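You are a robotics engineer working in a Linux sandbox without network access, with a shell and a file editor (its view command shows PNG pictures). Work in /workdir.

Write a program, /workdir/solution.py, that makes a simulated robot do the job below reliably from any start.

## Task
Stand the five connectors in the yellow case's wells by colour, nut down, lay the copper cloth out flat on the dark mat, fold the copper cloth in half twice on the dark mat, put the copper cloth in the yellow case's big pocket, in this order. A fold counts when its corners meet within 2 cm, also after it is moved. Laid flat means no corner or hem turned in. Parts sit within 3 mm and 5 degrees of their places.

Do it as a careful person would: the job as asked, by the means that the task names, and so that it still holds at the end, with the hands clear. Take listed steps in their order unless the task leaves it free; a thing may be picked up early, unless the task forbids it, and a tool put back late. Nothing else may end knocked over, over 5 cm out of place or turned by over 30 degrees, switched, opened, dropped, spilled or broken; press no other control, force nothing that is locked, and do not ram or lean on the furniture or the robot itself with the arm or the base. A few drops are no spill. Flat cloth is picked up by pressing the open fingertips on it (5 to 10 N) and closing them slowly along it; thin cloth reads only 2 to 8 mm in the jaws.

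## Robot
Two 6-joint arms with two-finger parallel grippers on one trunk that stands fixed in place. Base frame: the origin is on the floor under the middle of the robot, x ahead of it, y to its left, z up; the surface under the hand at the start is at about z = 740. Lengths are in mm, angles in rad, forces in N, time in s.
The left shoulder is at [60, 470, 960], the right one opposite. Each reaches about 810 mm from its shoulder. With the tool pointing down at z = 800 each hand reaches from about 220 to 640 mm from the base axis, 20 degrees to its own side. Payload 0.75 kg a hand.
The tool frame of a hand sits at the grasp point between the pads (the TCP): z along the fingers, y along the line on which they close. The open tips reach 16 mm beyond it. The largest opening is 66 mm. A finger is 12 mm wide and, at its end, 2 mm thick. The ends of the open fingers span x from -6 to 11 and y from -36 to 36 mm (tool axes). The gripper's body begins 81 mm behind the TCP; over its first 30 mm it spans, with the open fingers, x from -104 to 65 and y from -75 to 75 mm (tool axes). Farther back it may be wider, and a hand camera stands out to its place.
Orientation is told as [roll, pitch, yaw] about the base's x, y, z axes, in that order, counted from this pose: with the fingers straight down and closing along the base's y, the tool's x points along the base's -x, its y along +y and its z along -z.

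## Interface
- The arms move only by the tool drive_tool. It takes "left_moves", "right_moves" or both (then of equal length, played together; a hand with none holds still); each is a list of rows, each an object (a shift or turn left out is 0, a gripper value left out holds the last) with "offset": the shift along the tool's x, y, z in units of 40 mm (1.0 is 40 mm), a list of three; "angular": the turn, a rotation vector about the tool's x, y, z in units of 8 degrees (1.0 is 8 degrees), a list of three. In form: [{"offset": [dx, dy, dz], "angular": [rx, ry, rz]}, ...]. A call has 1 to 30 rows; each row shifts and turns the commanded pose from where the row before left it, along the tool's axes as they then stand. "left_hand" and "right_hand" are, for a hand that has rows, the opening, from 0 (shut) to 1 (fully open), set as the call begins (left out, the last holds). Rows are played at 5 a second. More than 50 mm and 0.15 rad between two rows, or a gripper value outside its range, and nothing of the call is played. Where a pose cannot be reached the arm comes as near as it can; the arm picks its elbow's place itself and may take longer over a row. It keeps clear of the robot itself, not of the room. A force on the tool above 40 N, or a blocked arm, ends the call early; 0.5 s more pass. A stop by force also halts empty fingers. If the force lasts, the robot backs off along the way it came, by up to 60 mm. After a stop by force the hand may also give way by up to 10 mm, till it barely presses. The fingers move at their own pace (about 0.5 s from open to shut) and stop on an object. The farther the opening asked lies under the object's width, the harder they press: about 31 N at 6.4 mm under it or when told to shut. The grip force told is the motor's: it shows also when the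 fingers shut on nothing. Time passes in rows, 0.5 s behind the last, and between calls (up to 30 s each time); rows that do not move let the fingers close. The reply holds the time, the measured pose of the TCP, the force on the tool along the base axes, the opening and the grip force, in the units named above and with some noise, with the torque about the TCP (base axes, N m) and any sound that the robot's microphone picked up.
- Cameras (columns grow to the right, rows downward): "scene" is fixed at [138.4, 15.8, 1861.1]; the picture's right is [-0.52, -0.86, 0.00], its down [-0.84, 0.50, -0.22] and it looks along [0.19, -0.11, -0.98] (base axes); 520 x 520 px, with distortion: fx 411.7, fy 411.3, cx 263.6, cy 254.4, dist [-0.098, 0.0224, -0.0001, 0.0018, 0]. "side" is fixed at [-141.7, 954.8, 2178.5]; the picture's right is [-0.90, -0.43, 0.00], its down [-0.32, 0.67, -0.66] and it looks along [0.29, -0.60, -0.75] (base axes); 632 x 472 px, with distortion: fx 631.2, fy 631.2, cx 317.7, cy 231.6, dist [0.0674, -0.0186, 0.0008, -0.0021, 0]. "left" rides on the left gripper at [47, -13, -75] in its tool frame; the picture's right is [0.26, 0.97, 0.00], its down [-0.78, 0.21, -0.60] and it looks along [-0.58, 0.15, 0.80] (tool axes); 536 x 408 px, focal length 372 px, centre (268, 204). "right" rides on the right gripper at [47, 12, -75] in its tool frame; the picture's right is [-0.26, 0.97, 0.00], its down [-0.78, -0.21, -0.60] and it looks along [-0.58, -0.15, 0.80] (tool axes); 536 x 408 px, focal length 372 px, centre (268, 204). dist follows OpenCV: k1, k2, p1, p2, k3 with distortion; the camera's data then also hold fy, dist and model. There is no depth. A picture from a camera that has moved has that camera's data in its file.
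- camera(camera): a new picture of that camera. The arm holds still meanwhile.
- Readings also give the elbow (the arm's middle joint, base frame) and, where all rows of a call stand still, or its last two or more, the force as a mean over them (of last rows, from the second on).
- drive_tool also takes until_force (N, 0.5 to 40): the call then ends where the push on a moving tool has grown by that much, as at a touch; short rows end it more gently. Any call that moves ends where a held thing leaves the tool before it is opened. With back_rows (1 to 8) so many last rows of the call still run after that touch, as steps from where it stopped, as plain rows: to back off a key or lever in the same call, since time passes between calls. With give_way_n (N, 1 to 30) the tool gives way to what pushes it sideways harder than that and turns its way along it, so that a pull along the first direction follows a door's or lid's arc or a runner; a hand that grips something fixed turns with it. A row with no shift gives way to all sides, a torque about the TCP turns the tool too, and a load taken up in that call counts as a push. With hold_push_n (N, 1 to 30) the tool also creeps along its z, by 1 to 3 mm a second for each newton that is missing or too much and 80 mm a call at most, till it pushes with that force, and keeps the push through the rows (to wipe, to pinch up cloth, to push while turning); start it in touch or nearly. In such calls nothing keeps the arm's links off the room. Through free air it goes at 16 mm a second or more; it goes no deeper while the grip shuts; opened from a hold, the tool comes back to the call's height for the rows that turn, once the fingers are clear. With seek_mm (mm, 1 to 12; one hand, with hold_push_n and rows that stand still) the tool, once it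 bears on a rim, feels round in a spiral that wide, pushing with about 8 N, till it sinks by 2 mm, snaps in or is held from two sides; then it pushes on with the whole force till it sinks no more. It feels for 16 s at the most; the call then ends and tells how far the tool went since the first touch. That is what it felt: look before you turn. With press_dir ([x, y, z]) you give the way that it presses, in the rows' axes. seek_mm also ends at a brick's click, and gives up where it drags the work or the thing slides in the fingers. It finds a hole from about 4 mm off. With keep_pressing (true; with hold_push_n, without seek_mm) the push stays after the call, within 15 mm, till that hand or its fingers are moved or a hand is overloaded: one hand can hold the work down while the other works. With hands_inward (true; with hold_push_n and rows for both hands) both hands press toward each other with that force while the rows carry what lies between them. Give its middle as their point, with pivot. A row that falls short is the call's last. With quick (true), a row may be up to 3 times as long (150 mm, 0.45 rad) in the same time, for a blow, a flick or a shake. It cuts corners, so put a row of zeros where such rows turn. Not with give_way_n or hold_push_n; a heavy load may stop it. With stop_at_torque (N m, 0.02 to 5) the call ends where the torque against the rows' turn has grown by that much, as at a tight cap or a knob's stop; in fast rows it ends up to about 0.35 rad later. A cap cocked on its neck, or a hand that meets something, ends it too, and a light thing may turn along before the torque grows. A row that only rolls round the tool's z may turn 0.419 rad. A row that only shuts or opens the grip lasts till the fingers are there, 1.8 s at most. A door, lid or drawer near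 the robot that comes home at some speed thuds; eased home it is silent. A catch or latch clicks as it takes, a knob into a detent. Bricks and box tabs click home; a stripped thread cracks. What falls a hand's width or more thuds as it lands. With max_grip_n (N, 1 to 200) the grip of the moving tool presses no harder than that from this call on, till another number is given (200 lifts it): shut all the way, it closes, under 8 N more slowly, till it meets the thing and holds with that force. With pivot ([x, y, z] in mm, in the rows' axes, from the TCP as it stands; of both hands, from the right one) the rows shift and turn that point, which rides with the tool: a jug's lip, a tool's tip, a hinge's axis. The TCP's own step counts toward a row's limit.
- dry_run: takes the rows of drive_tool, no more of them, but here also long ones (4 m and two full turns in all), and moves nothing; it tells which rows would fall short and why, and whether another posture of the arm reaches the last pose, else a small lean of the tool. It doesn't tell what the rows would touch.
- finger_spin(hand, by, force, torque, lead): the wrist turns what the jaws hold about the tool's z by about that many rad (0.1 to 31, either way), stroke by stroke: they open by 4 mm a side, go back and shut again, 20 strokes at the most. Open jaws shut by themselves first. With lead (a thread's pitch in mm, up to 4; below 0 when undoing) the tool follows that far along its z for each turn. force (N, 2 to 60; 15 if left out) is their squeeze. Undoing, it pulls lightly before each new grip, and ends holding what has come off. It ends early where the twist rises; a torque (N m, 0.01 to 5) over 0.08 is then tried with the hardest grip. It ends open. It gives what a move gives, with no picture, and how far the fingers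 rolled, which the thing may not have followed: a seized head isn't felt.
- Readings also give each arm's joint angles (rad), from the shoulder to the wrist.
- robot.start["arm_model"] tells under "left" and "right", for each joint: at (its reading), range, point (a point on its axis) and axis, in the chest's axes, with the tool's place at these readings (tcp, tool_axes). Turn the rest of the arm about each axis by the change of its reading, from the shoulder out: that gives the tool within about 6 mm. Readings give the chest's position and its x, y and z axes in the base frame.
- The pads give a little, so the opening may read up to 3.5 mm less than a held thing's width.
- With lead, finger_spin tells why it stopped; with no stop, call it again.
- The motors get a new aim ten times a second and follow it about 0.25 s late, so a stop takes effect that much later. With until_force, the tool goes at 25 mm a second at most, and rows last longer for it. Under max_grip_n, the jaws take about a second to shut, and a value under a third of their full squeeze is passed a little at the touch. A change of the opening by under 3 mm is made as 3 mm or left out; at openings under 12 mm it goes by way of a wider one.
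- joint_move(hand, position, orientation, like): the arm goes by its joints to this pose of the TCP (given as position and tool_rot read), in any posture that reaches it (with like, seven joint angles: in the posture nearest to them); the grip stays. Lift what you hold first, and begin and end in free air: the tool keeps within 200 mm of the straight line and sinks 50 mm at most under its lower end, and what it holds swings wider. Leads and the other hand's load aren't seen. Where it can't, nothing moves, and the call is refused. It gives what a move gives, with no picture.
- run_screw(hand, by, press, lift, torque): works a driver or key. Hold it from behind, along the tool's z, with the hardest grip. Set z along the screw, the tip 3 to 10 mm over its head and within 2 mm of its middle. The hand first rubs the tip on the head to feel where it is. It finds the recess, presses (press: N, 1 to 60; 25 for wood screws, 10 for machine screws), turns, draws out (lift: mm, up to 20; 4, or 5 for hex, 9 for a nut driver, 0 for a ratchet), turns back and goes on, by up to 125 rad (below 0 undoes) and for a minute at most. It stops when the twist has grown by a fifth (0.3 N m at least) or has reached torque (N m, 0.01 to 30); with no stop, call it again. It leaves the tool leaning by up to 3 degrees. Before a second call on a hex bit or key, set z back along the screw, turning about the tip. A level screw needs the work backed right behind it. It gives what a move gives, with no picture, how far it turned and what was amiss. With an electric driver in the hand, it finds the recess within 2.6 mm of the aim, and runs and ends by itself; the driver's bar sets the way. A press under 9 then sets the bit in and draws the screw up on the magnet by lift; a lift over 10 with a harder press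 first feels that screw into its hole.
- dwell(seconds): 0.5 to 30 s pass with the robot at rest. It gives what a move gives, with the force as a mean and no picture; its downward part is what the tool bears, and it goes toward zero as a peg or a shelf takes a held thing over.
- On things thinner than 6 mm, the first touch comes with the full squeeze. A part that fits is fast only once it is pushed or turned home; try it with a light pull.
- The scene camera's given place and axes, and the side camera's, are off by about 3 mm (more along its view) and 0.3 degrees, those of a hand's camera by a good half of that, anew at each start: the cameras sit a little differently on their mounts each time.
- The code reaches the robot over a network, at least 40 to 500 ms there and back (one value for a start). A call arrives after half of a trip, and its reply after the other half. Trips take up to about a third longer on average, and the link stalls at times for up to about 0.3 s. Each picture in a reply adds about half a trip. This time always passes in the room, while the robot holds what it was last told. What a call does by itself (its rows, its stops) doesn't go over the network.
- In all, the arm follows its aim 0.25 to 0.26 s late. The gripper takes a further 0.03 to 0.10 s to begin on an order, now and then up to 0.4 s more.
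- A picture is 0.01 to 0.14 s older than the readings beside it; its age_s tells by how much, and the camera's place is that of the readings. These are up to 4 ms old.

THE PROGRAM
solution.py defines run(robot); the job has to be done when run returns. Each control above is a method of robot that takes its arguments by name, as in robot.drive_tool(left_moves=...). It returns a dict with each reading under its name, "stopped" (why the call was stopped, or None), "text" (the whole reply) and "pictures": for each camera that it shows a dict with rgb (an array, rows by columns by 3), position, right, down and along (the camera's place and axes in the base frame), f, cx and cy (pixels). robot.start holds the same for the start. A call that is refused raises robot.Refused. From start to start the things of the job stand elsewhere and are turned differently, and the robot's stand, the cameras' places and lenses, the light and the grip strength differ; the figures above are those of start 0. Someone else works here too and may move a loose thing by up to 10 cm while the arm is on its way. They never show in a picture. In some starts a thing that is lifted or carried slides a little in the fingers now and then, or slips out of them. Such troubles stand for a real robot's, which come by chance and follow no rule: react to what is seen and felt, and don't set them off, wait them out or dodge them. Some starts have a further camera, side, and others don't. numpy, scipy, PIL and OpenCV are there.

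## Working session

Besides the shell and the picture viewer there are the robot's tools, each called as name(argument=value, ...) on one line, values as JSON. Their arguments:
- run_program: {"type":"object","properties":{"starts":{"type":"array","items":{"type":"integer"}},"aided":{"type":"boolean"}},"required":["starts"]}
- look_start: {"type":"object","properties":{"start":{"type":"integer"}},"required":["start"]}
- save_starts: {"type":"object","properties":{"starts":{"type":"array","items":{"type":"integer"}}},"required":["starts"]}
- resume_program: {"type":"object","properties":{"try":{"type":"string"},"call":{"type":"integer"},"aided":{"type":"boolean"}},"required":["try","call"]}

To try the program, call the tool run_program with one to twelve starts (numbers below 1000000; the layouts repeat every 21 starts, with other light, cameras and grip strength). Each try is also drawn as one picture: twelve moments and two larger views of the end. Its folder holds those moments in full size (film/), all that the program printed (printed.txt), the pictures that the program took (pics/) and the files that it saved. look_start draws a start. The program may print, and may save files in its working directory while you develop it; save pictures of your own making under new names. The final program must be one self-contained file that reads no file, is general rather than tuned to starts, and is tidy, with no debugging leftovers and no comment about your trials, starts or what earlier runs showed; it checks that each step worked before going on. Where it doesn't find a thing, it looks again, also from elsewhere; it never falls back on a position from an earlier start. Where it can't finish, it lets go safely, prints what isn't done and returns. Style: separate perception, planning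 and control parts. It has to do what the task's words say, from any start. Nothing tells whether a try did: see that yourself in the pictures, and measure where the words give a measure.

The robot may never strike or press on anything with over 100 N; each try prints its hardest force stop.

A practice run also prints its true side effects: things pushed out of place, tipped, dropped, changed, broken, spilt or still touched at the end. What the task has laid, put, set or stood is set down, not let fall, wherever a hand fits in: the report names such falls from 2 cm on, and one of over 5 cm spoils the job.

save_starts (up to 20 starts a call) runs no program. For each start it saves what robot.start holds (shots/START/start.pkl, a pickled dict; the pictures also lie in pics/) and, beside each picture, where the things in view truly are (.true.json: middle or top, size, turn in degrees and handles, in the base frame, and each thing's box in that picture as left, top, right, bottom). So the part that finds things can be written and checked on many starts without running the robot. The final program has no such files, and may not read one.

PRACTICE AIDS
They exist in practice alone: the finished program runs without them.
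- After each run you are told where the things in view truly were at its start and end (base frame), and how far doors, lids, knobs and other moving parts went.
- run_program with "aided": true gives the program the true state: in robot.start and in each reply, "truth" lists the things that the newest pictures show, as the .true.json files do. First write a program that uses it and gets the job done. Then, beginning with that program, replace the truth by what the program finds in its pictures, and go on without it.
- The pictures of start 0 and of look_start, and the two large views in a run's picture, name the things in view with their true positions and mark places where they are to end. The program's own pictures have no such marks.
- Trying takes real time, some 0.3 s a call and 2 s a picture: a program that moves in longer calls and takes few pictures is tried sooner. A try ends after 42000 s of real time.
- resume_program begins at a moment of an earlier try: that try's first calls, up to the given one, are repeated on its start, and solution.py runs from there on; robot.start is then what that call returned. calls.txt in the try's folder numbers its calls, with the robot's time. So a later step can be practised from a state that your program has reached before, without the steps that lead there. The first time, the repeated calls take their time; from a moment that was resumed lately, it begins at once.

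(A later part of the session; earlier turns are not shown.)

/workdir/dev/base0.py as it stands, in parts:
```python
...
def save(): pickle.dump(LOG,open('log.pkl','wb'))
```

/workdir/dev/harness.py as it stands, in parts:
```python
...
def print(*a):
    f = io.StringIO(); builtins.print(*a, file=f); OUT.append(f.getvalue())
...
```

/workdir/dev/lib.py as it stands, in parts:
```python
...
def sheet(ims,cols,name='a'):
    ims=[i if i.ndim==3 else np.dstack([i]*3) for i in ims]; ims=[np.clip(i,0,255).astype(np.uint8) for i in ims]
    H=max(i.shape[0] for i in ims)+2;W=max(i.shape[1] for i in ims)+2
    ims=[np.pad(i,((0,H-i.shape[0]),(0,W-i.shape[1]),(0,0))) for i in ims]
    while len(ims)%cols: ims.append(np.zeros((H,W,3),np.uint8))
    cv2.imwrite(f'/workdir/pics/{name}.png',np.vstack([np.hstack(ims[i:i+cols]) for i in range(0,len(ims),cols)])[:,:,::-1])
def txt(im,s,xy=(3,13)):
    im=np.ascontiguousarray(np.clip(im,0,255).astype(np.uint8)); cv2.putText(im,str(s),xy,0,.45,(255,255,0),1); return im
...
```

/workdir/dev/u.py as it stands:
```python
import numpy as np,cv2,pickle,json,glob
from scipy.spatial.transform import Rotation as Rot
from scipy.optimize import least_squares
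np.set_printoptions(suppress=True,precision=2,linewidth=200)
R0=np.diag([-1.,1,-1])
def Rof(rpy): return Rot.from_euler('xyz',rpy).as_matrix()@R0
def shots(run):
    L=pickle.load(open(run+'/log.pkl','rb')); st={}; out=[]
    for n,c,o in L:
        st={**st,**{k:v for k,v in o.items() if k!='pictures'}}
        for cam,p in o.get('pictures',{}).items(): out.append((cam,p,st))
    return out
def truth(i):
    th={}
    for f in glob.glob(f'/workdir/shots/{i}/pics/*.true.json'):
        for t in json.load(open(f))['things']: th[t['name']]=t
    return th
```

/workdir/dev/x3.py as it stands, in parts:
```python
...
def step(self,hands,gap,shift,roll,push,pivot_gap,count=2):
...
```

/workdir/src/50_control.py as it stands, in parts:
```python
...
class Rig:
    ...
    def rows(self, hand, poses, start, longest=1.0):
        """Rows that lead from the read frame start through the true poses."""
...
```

```bash
cd /workdir/dev; cat > r82.py <<'E'
from lib import *
import re
def load(r):
    calls=[l.split() for l in open(r+'/calls.txt')]
    cams=[(int(c[0]),float(c[1])) for c in calls if c[3]=='camera']
    fs=[f for f in sorted(glob.glob(r+'/pics/*.png'),key=lambda f:int(os.path.basename(f).split('_')[0])) if not os.path.basename(f).startswith('000')]
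    assert len(fs)==len(cams),(len(fs),len(cams))
    P=[(t,n,f) for (n,t),f in zip(cams,fs)]
    L=[(int(m[1]),m[2]) for m in (re.match(r'\s*(\d+) s: (.*)',l) for l in open(r+'/printed.txt')) if m]
    return P,L
def before(P,t,k): return [p for p in P if p[0]<=t+.6][-k:]
RUNS={r[-3:]:load(r) for r in sorted(glob.glob('/workdir/runs/082_*'))}
def nums(s): return [float(x) for x in re.findall(r'-?\d+\.?\d*',s)]
E
cat > t131.py <<'E'
from r82 import *
ims=[]; rows=[]
for r,(P,L) in RUNS.items():
    for k,(t,s) in enumerate(L):
        if s.startswith('corners cut'): B=nums(s)
        if re.match(r'corners [\d.]+ and',s):
            l,rr=nums(s); rows.append(B+[l,rr]); pl,pr=before(P,t,2)
            for side,v,p in (('L',l,pl),('R',rr,pr)):
                if v>=15:
                    im=cv2.imread(p[2])[:,:,::-1]; ims.append(txt(im[40:340,120:420]*1.3,'%s %d %s%.0f b%.0f/%.0f'%(r,t,side,v,*((B[3],B[2]) if side=='L' else (B[0],B[1])))))
print(len(ims)); sheet([cv2.resize(i,(240,240),interpolation=cv2.INTER_AREA) for i in ims],8)
R=np.array(rows); np.save('/tmp/f1.npy',R)
for side,(n,f,v) in (('L',(3,2,4)),('R',(0,1,5))):
    for lo,hi in ((0,3),(3,6),(6,9.1)):
        m=(R[:,n]>=lo)&(R[:,n]<hi); print(side,'near',lo,hi,m.sum(),'fail %.2f'%(R[m,v]>=15).mean(),end=' | ')
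        m=(R[:,f]>=lo)&(R[:,f]<hi); print('far',m.sum(),'fail %.2f'%(R[m,v]>=15).mean())
E
python3 t131.py
```

```text
54
L near 0 3 47 fail 0.15 | far 63 fail 0.19
L near 3 6 24 fail 0.29 | far 19 fail 0.53
L near 6 9.1 16 fail 0.69 | far 5 fail 0.60
R near 0 3 48 fail 0.23 | far 64 fail 0.33
R near 3 6 18 fail 0.22 | far 22 fail 0.32
R near 6 9.1 21 fail 0.67 | far 1 fail 1.00
```

View /workdir/pics/a.png

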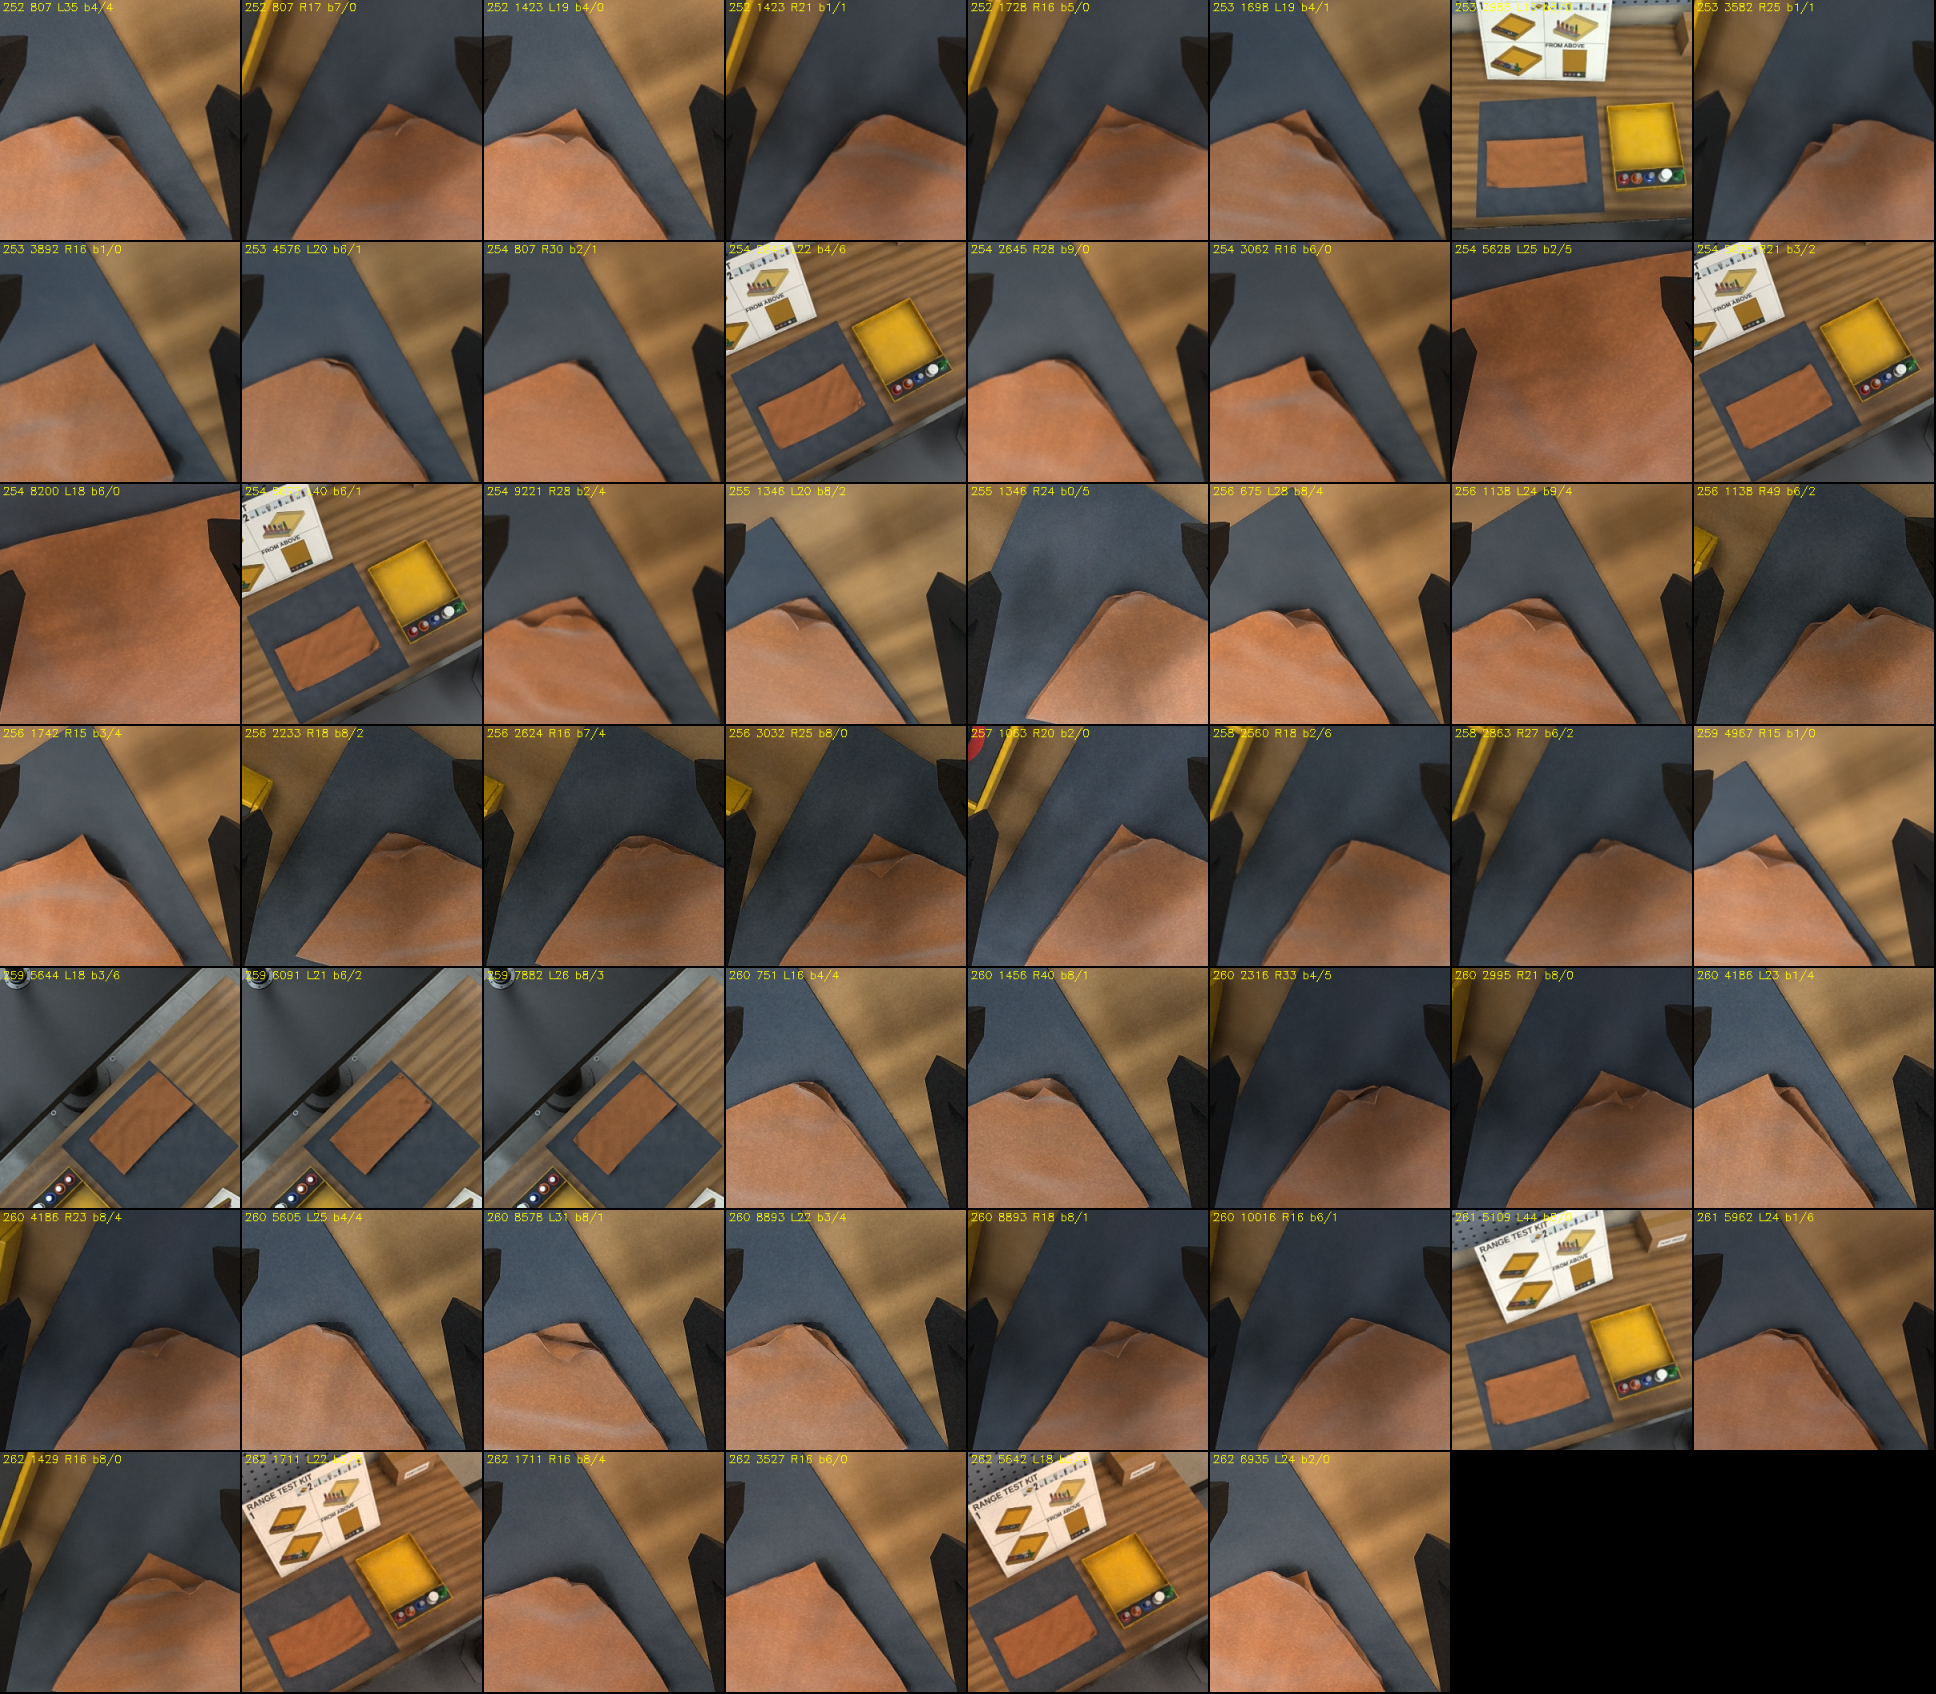

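```bash
cd /workdir/dev; cat >> r82.py <<'E'
def last(P,t,cam):
    return [p for p in P if p[0]<=t+1.6 and cam in p[2][-12:]][-1]
E
cat > t132.py <<'E'
from r82 import *
ims=[]
for r,(P,L) in RUNS.items():
    for k,(t,s) in enumerate(L):
        if s.startswith('corners cut'): B=nums(s)
        if 'covers' in s: step=s.split(':')[0]
        if 'top one off' in s and step!='stow':
            v=nums(s); im=cv2.imread(last(P,t,'left')[2])[:,:,::-1]
            ims.append(txt(im[90:310,160:380]*1.3,'%s %s %.0f %d,%d'%(r,step[0],*v)))
print(len(ims)); sheet(ims,9)
E
python3 t132.py
```

```text
70
```

View /workdir/pics/a.png

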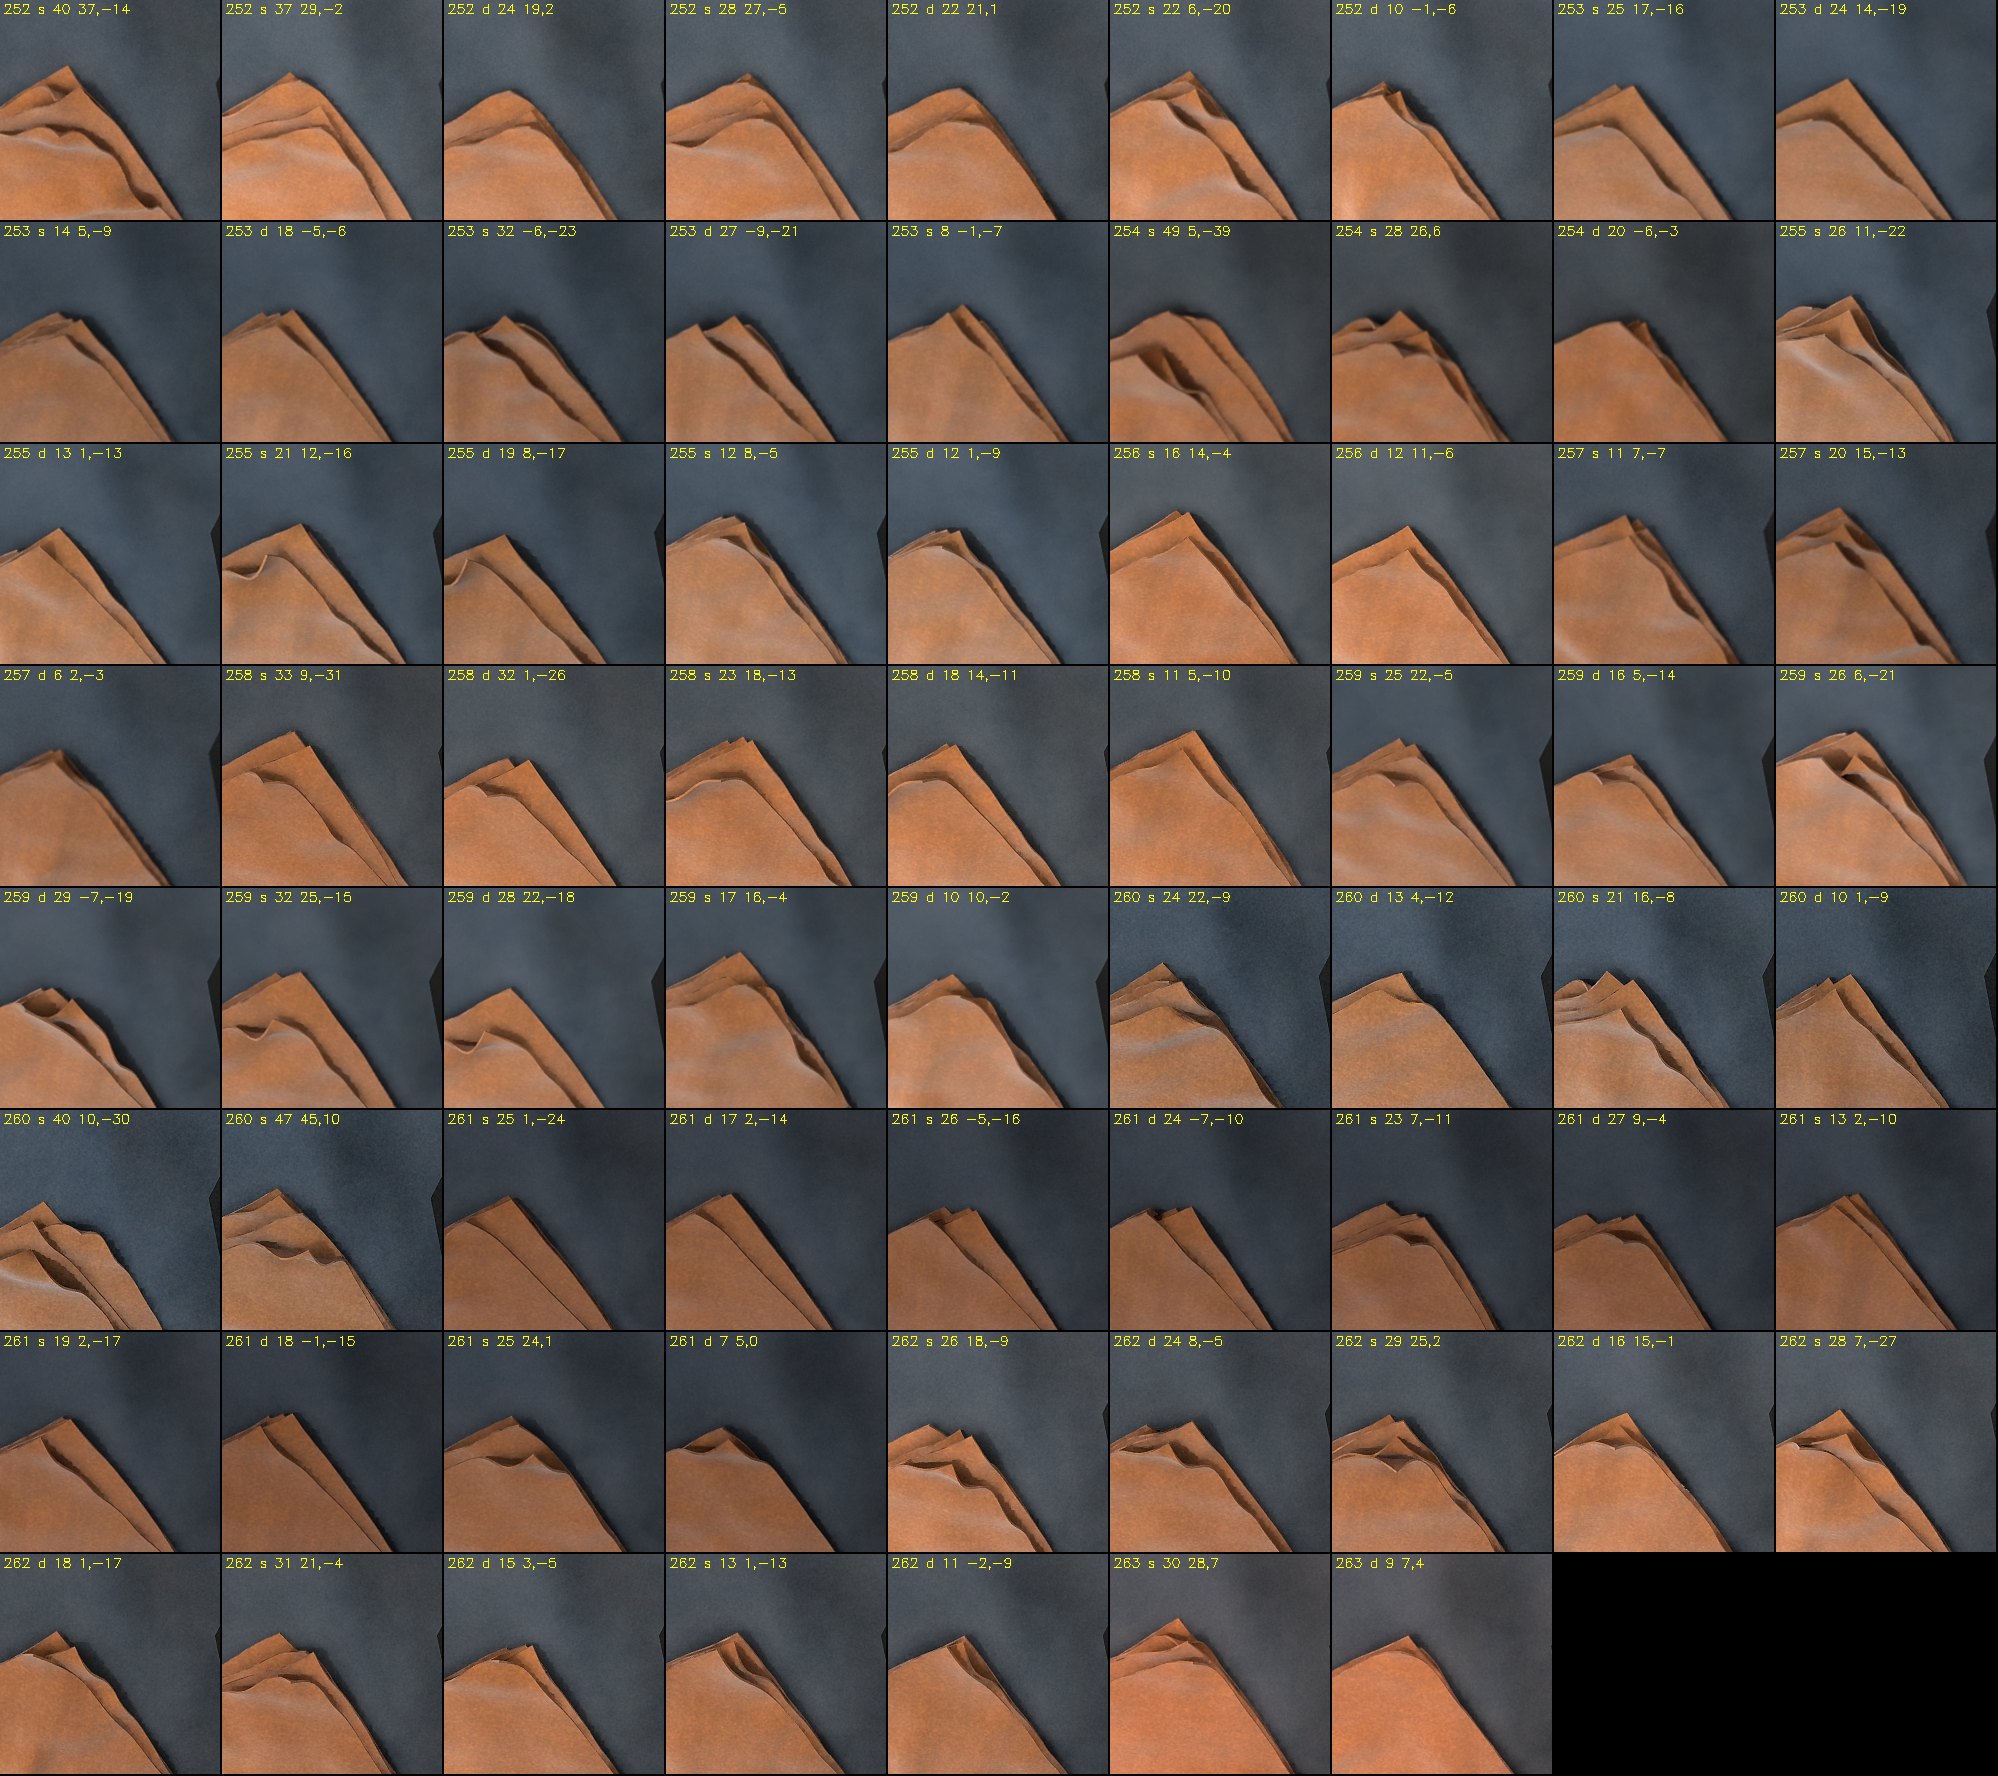

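```bash
cd /workdir/runs; for r in $(ls | cut -d_ -f1 | sort -u | tail -22); do n=$(cat ${r}_*/log.txt 2>/dev/null | grep -c STACK); m=$(cat ${r}_*/log.txt 2>/dev/null | grep -c 'STRIP'); b=$(cat ${r}_*/log.txt 2>/dev/null | grep -c 'SMOOTH'); echo $r stack $n strip $m smooth $b; done; grep -h -E 'STACK|DRAW_TOP|SQUARE_UP|FOLDGRIP' 07[1456]_*/log.txt | cut -c1-170 | head -150
```

```text
061 stack 0 strip 0 smooth 3
062 stack 24 strip 0 smooth 11
063 stack 0 strip 0 smooth 12
064 stack 5 strip 4 smooth 21
065 stack 0 strip 0 smooth 0
066 stack 0 strip 0 smooth 0
067 stack 0 strip 0 smooth 0
068 stack 0 strip 0 smooth 0
069 stack 0 strip 0 smooth 0
070 stack 17 strip 11 smooth 15
071 stack 13 strip 9 smooth 13
072 stack 0 strip 0 smooth 0
073 stack 0 strip 0 smooth 0
074 stack 0 strip 0 smooth 1
075 stack 0 strip 0 smooth 0
076 stack 0 strip 0 smooth 0
077 stack 0 strip 0 smooth 0
078 stack 0 strip 0 smooth 0
079 stack 0 strip 0 smooth 0
080 stack 0 strip 0 smooth 0
081 stack 0 strip 0 smooth 0
082 stack 0 strip 0 smooth 0
[202] SQUARE_UP t=355 
   [215] FOLDGRIP run 6 tilt 0.62 held [397,-112] [11,8,5] [-8,8,3] [-5,-11,16] bottom [316,42,744] 3d 27
   [227] STACK 23.9 offset [-12,20] top [337,-62] [10,8,6] [-8,7,4] [-7,-17,16] bottom [333,-46,743] 3d 32
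[227] DRAW_TOP t=396 
   [244] STACK 22.4 offset [-9,20] top [326,-48] [6,21,4] [-15,20,3] [-15,-1,15] bottom [333,-46,743] 3d 32
[244] DRAW_TOP t=421 
   [262] STACK 20.1 offset [-7,18] top [318,-37] [3,25,2] [-21,29,2] [-22,11,15] bottom [333,-46,743] 3d 36
[262] DRAW_TOP t=446 
   [278] STACK 21.1 offset [-2,20] top [307,-28] [3,26,0] [-26,40,0] [-28,21,12] bottom [333,-46,743] 3d 48
[276] SQUARE_UP t=463 
   [288] FOLDGRIP run 6 tilt 0.62 held [403,-107] [-9,27,0] [3,32,1] [-4,29,8] bottom [326,23,743] 3d 32
   [300] STACK 7.2 offset [-6,1] top [336,-49] [-12,17,1] [0,22,2] [-7,18,9] bottom [344,-64,743] 3d 22
   [315] FOLDGRIP run 6 tilt 0.62 held [424,-198] [-13,15,1] [-1,20,2] [-7,15,9] bottom [344,-64,743] 3d 20
   [325] STACK 10.4 offset [-8,-2] top [385,-318] [3,2,1] [14,5,2] [9,4,9] bottom [376,-319,745] 3d 15
[193] SQUARE_UP t=351 
   [206] FOLDGRIP run 6 tilt 0.62 held [395,-109] [0,-2,1] [-14,-1,0] [-14,-17,12] bottom [320,46,744] 3d 25
   [218] STACK 22.6 offset [-1,22] top [332,-115] [-1,-2,1] [-13,-1,1] [-14,-20,12] bottom [342,-91,744] 3d 27
[218] DRAW_TOP t=393 
   [235] STACK 16.1 offset [3,15] top [323,-95] [0,1,2] [-15,11,0] [-19,-5,5] bottom [341,-91,743] 3d 20
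[235] DRAW_TOP t=419 
   [252] STACK 9.9 offset [2,9] top [322,-88] [0,1,2] [-17,13,0] [-21,3,6] bottom [341,-91,743] 3d 22
[196] SQUARE_UP t=404 
   [209] FOLDGRIP run 6 tilt 0.62 held [413,-106] [3,7,0] [-6,8,0] [14,2,12] bottom [335,48,743] 3d 24
   [221] STACK 23.8 offset [-23,6] top [353,-12] [3,7,1] [-5,5,1] [15,2,12] bottom [336,-8,743] 3d 23
[221] DRAW_TOP t=452 
   [238] STACK 20.8 offset [-20,2] top [330,-8] [-7,5,1] [-25,6,0] [-9,5,12] bottom [336,-8,743] 3d 26
[238] DRAW_TOP t=482 
[311] SQUARE_UP t=505 
   [324] FOLDGRIP run 6 tilt 0.62 held [398,-107] [-1,-1,2] [-18,-3,7] [-18,-15,2] bottom [332,49,743] 3d 24
   [336] STACK 28.5 offset [10,20] top [314,-65] [0,-1,2] [-15,-5,7] [-14,-24,0] bottom [331,-44,743] 3d 28
[336] DRAW_TOP t=545 
   [353] STACK 19.3 offset [5,7] top [309,-54] [0,5,1] [-16,4,5] [-19,-14,0] bottom [331,-44,743] 3d 27
```

```bash
cd /workdir/dev; cat > t133.py <<'E'
from r82 import *
import collections
ab=dict(open_out='O',lay_again='A',lay_by_near_edge='n',turn_over='t',smooth='b',fetch='G',halve='1',quarter='2',square_up='Q',draw_top='d',stow='W')
rows=[]
for r,(P,L) in RUNS.items():
    lay=None; prev=None; cur=None
    for t,s in L:
        if 'covers' in s:
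            st=ab[s.split(':')[0]]
            if st in 'OAnt': prev=cur and (cur['after'] or cur['first']); cur=dict(run=r,lay=st,first=None,after=None,prev=prev,t=t); rows.append(cur)
        if s.startswith('corners cut'):
            if st=='b': cur['after']=nums(s); cur['tb']=t
            else: cur['first']=nums(s); cur['ta']=t
pickle.dump(rows,open('/tmp/lays.pkl','wb'))
E=[0,3,6,9,13,99]
for lay in 'OAtn':
    R=[x for x in rows if x['lay']==lay]; F=np.array([x['first'] for x in R if x['first']]); G=np.array([x['after'] or x['first'] for x in R if x['first']])
    print(lay,len(R),'square',len(F),'pass',(G<=(9,7,7,9)).all(1).sum(),'strict',(G<=(6,6,6,6)).all(1).sum())
    for k,n in enumerate(('nR','fR','fL','nL')): print('   ',n,np.histogram(F[:,k].clip(0),E)[0],'->',np.histogram(G[:,k].clip(0),E)[0])
print('brush effect')
for k,n in enumerate(('nR','fR','fL','nL')):
    for lay in ('OAn','t'):
        X=np.array([(x['first'][k],x['after'][k]) for x in rows if x['after'] and x['lay'] in lay and x['first'][k]>(9,5,5,9)[k]])
        print(n,lay,*['%d-%d: %s'%(lo,hi,np.histogram(X[(X[:,0]>lo)&(X[:,0]<=hi),1].clip(0),E)[0]) for lo,hi in ((5,9),(9,13),(13,99))])
print('through turn_over (near<->far, same side)')
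for k,n in enumerate(('nR','fR','fL','nL')):
    j=(1,0,3,2)[k]
    X=np.array([(x['prev'][k],x['first'][j],(x['after'] or x['first'])[j]) for x in rows if x['lay']=='t' and x['first'] and x['prev']])
    print(n,*['%d-%d: %s->%s'%(lo,hi,*[np.histogram(X[(X[:,0]>lo)&(X[:,0]<=hi),c].clip(0),E)[0] for c in (1,2)]) for lo,hi in ((-1,3),(3,7),(7,99))])
E
python3 t133.py
```

```text
O 122 square 52 pass 17 strict 10
    nR [22  7  4 12  7] -> [21 11  7  6  7]
    fR [36  6  7  2  1] -> [38  8  1  3  2]
    fL [27  9  8  5  3] -> [34  9  2  6  1]
    nL [22 11  5 11  3] -> [25 10  4  7  6]
A 114 square 86 pass 24 strict 13
    nR [27 10  9 21 19] -> [38 13 15 18  2]
    fR [54 16 10  3  3] -> [58 16  4  6  2]
    fL [30 11 15 16 14] -> [39  9  5 15 18]
    nL [45 15  7  5 14] -> [50 16  8  5  7]
t 145 square 112 pass 44 strict 26
    nR [53 13 10 16 20] -> [59 20 16 14  3]
    fR [56 34 14  6  2] -> [69 28  3 10  2]
    fL [50 28 20 14  0] -> [63 28  6 13  2]
    nL [36 16  9 19 32] -> [46 23 16 20  7]
n 31 square 29 pass 4 strict 1
    nR [12  4  3  5  5] -> [16  4  1  7  1]
    fR [16 12  0  0  1] -> [15 13  0  0  1]
    fL [20  6  2  1  0] -> [21  5  0  2  1]
    nL [ 7  2  2 11  7] -> [ 8  2  3 12  4]
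brush effect
nR OAn 5-9: [0 0 0 0 0] 9-13: [ 9  6  7 10  3] 13-99: [ 2  2  4 16  7]
nR t 5-9: [0 0 0 0 0] 9-13: [10  2  0  3  1] 13-99: [ 1  0  6 11  0]
fR OAn 5-9: [5 5 4 5 1] 9-13: [1 1 0 3 0] 13-99: [0 0 0 1 2]
fR t 5-9: [12  3  1  8  0] 9-13: [2 0 1 1 1] 13-99: [0 1 0 1 0]
fL OAn 5-9: [12  6  4  8  5] 9-13: [ 2  3  2 11  2] 13-99: [ 1  0  1  2 12]
fL t 5-9: [11  9  3  7  1] 9-13: [2 2 2 6 1] 13-99: [0 0 0 0 0]
nL OAn 5-9: [0 0 0 0 0] 9-13: [ 3  2  2 13  4] 13-99: [ 1  1  1  8 10]
nL t 5-9: [0 0 0 0 0] 9-13: [9 3 3 3 1] 13-99: [ 0  5  4 17  2]
through turn_over (near<->far, same side)
nR -1-3: [42  6  1  0  0]->[42  6  1  0  0] 3-7: [12  6  2  2  0]->[13  7  0  1  1] 7-99: [ 2 22 11  4  2]->[14 15  2  9  1]
fR -1-3: [49 11  3  4  6]->[49 14  3  7  0] 3-7: [4 2 2 3 4]->[2 4 3 5 1] 7-99: [ 0  0  5  9 10]->[ 8  2 10  2  2]
fL -1-3: [31  7  2  4  9]->[35  9  3  5  1] 3-7: [4 7 3 2 2]->[4 7 4 3 0] 7-99: [ 1  2  4 13 21]->[ 7  7  9 12  6]
nL -1-3: [39  5  4  0  0]->[42  4  2  0  0] 3-7: [7 9 4 1 0]->[ 8 11  0  2  0] 7-99: [ 4 14 12 13  0]->[13 13  4 11  2]
```

```bash
cd /workdir/dev; cat > t134.py <<'E'
from r82 import *
rows=pickle.load(open('/tmp/lays.pkl','rb'))
def pics(r,t):
    P=RUNS[r][0]; H=[p for p in P if p[0]<=t+1.6 and ('left' in p[2][-12:] or 'right' in p[2][-12:])][-4:]
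    return {2:H[0],1:H[1],3:H[2],0:H[3]}
mode=sys.argv[1]; ims=[]; rng=np.random.default_rng(0)
for i in rng.permutation(len(rows)):
    x=rows[i]
    if not x['after']: continue
    for k in range(4):
        a,b=x['first'][k],x['after'][k]
        if mode=='t' and not(x['lay']=='t' and k in(0,3) and a>9 and b>6): continue
        if mode=='a' and not(x['lay']!='t' and k in(0,3) and a>9 and b>6): continue
        if mode=='f' and not(k in(1,2) and a>5 and b>7): continue
        for t,v in ((x['ta'],a),(x['tb'],b)):
            im=cv2.imread(pics(x['run'],t)[k][2])[:,:,::-1]
            ims.append(txt(im[130:330,168:368]*1.3,'%s %s %s %.0f'%(x['run'],x['lay'],('nR','fR','fL','nL')[k],v)))
    if len(ims)>=60: break
sheet(ims[:60],10)
E
python3 t134.py t
```

```text
(no output)
```

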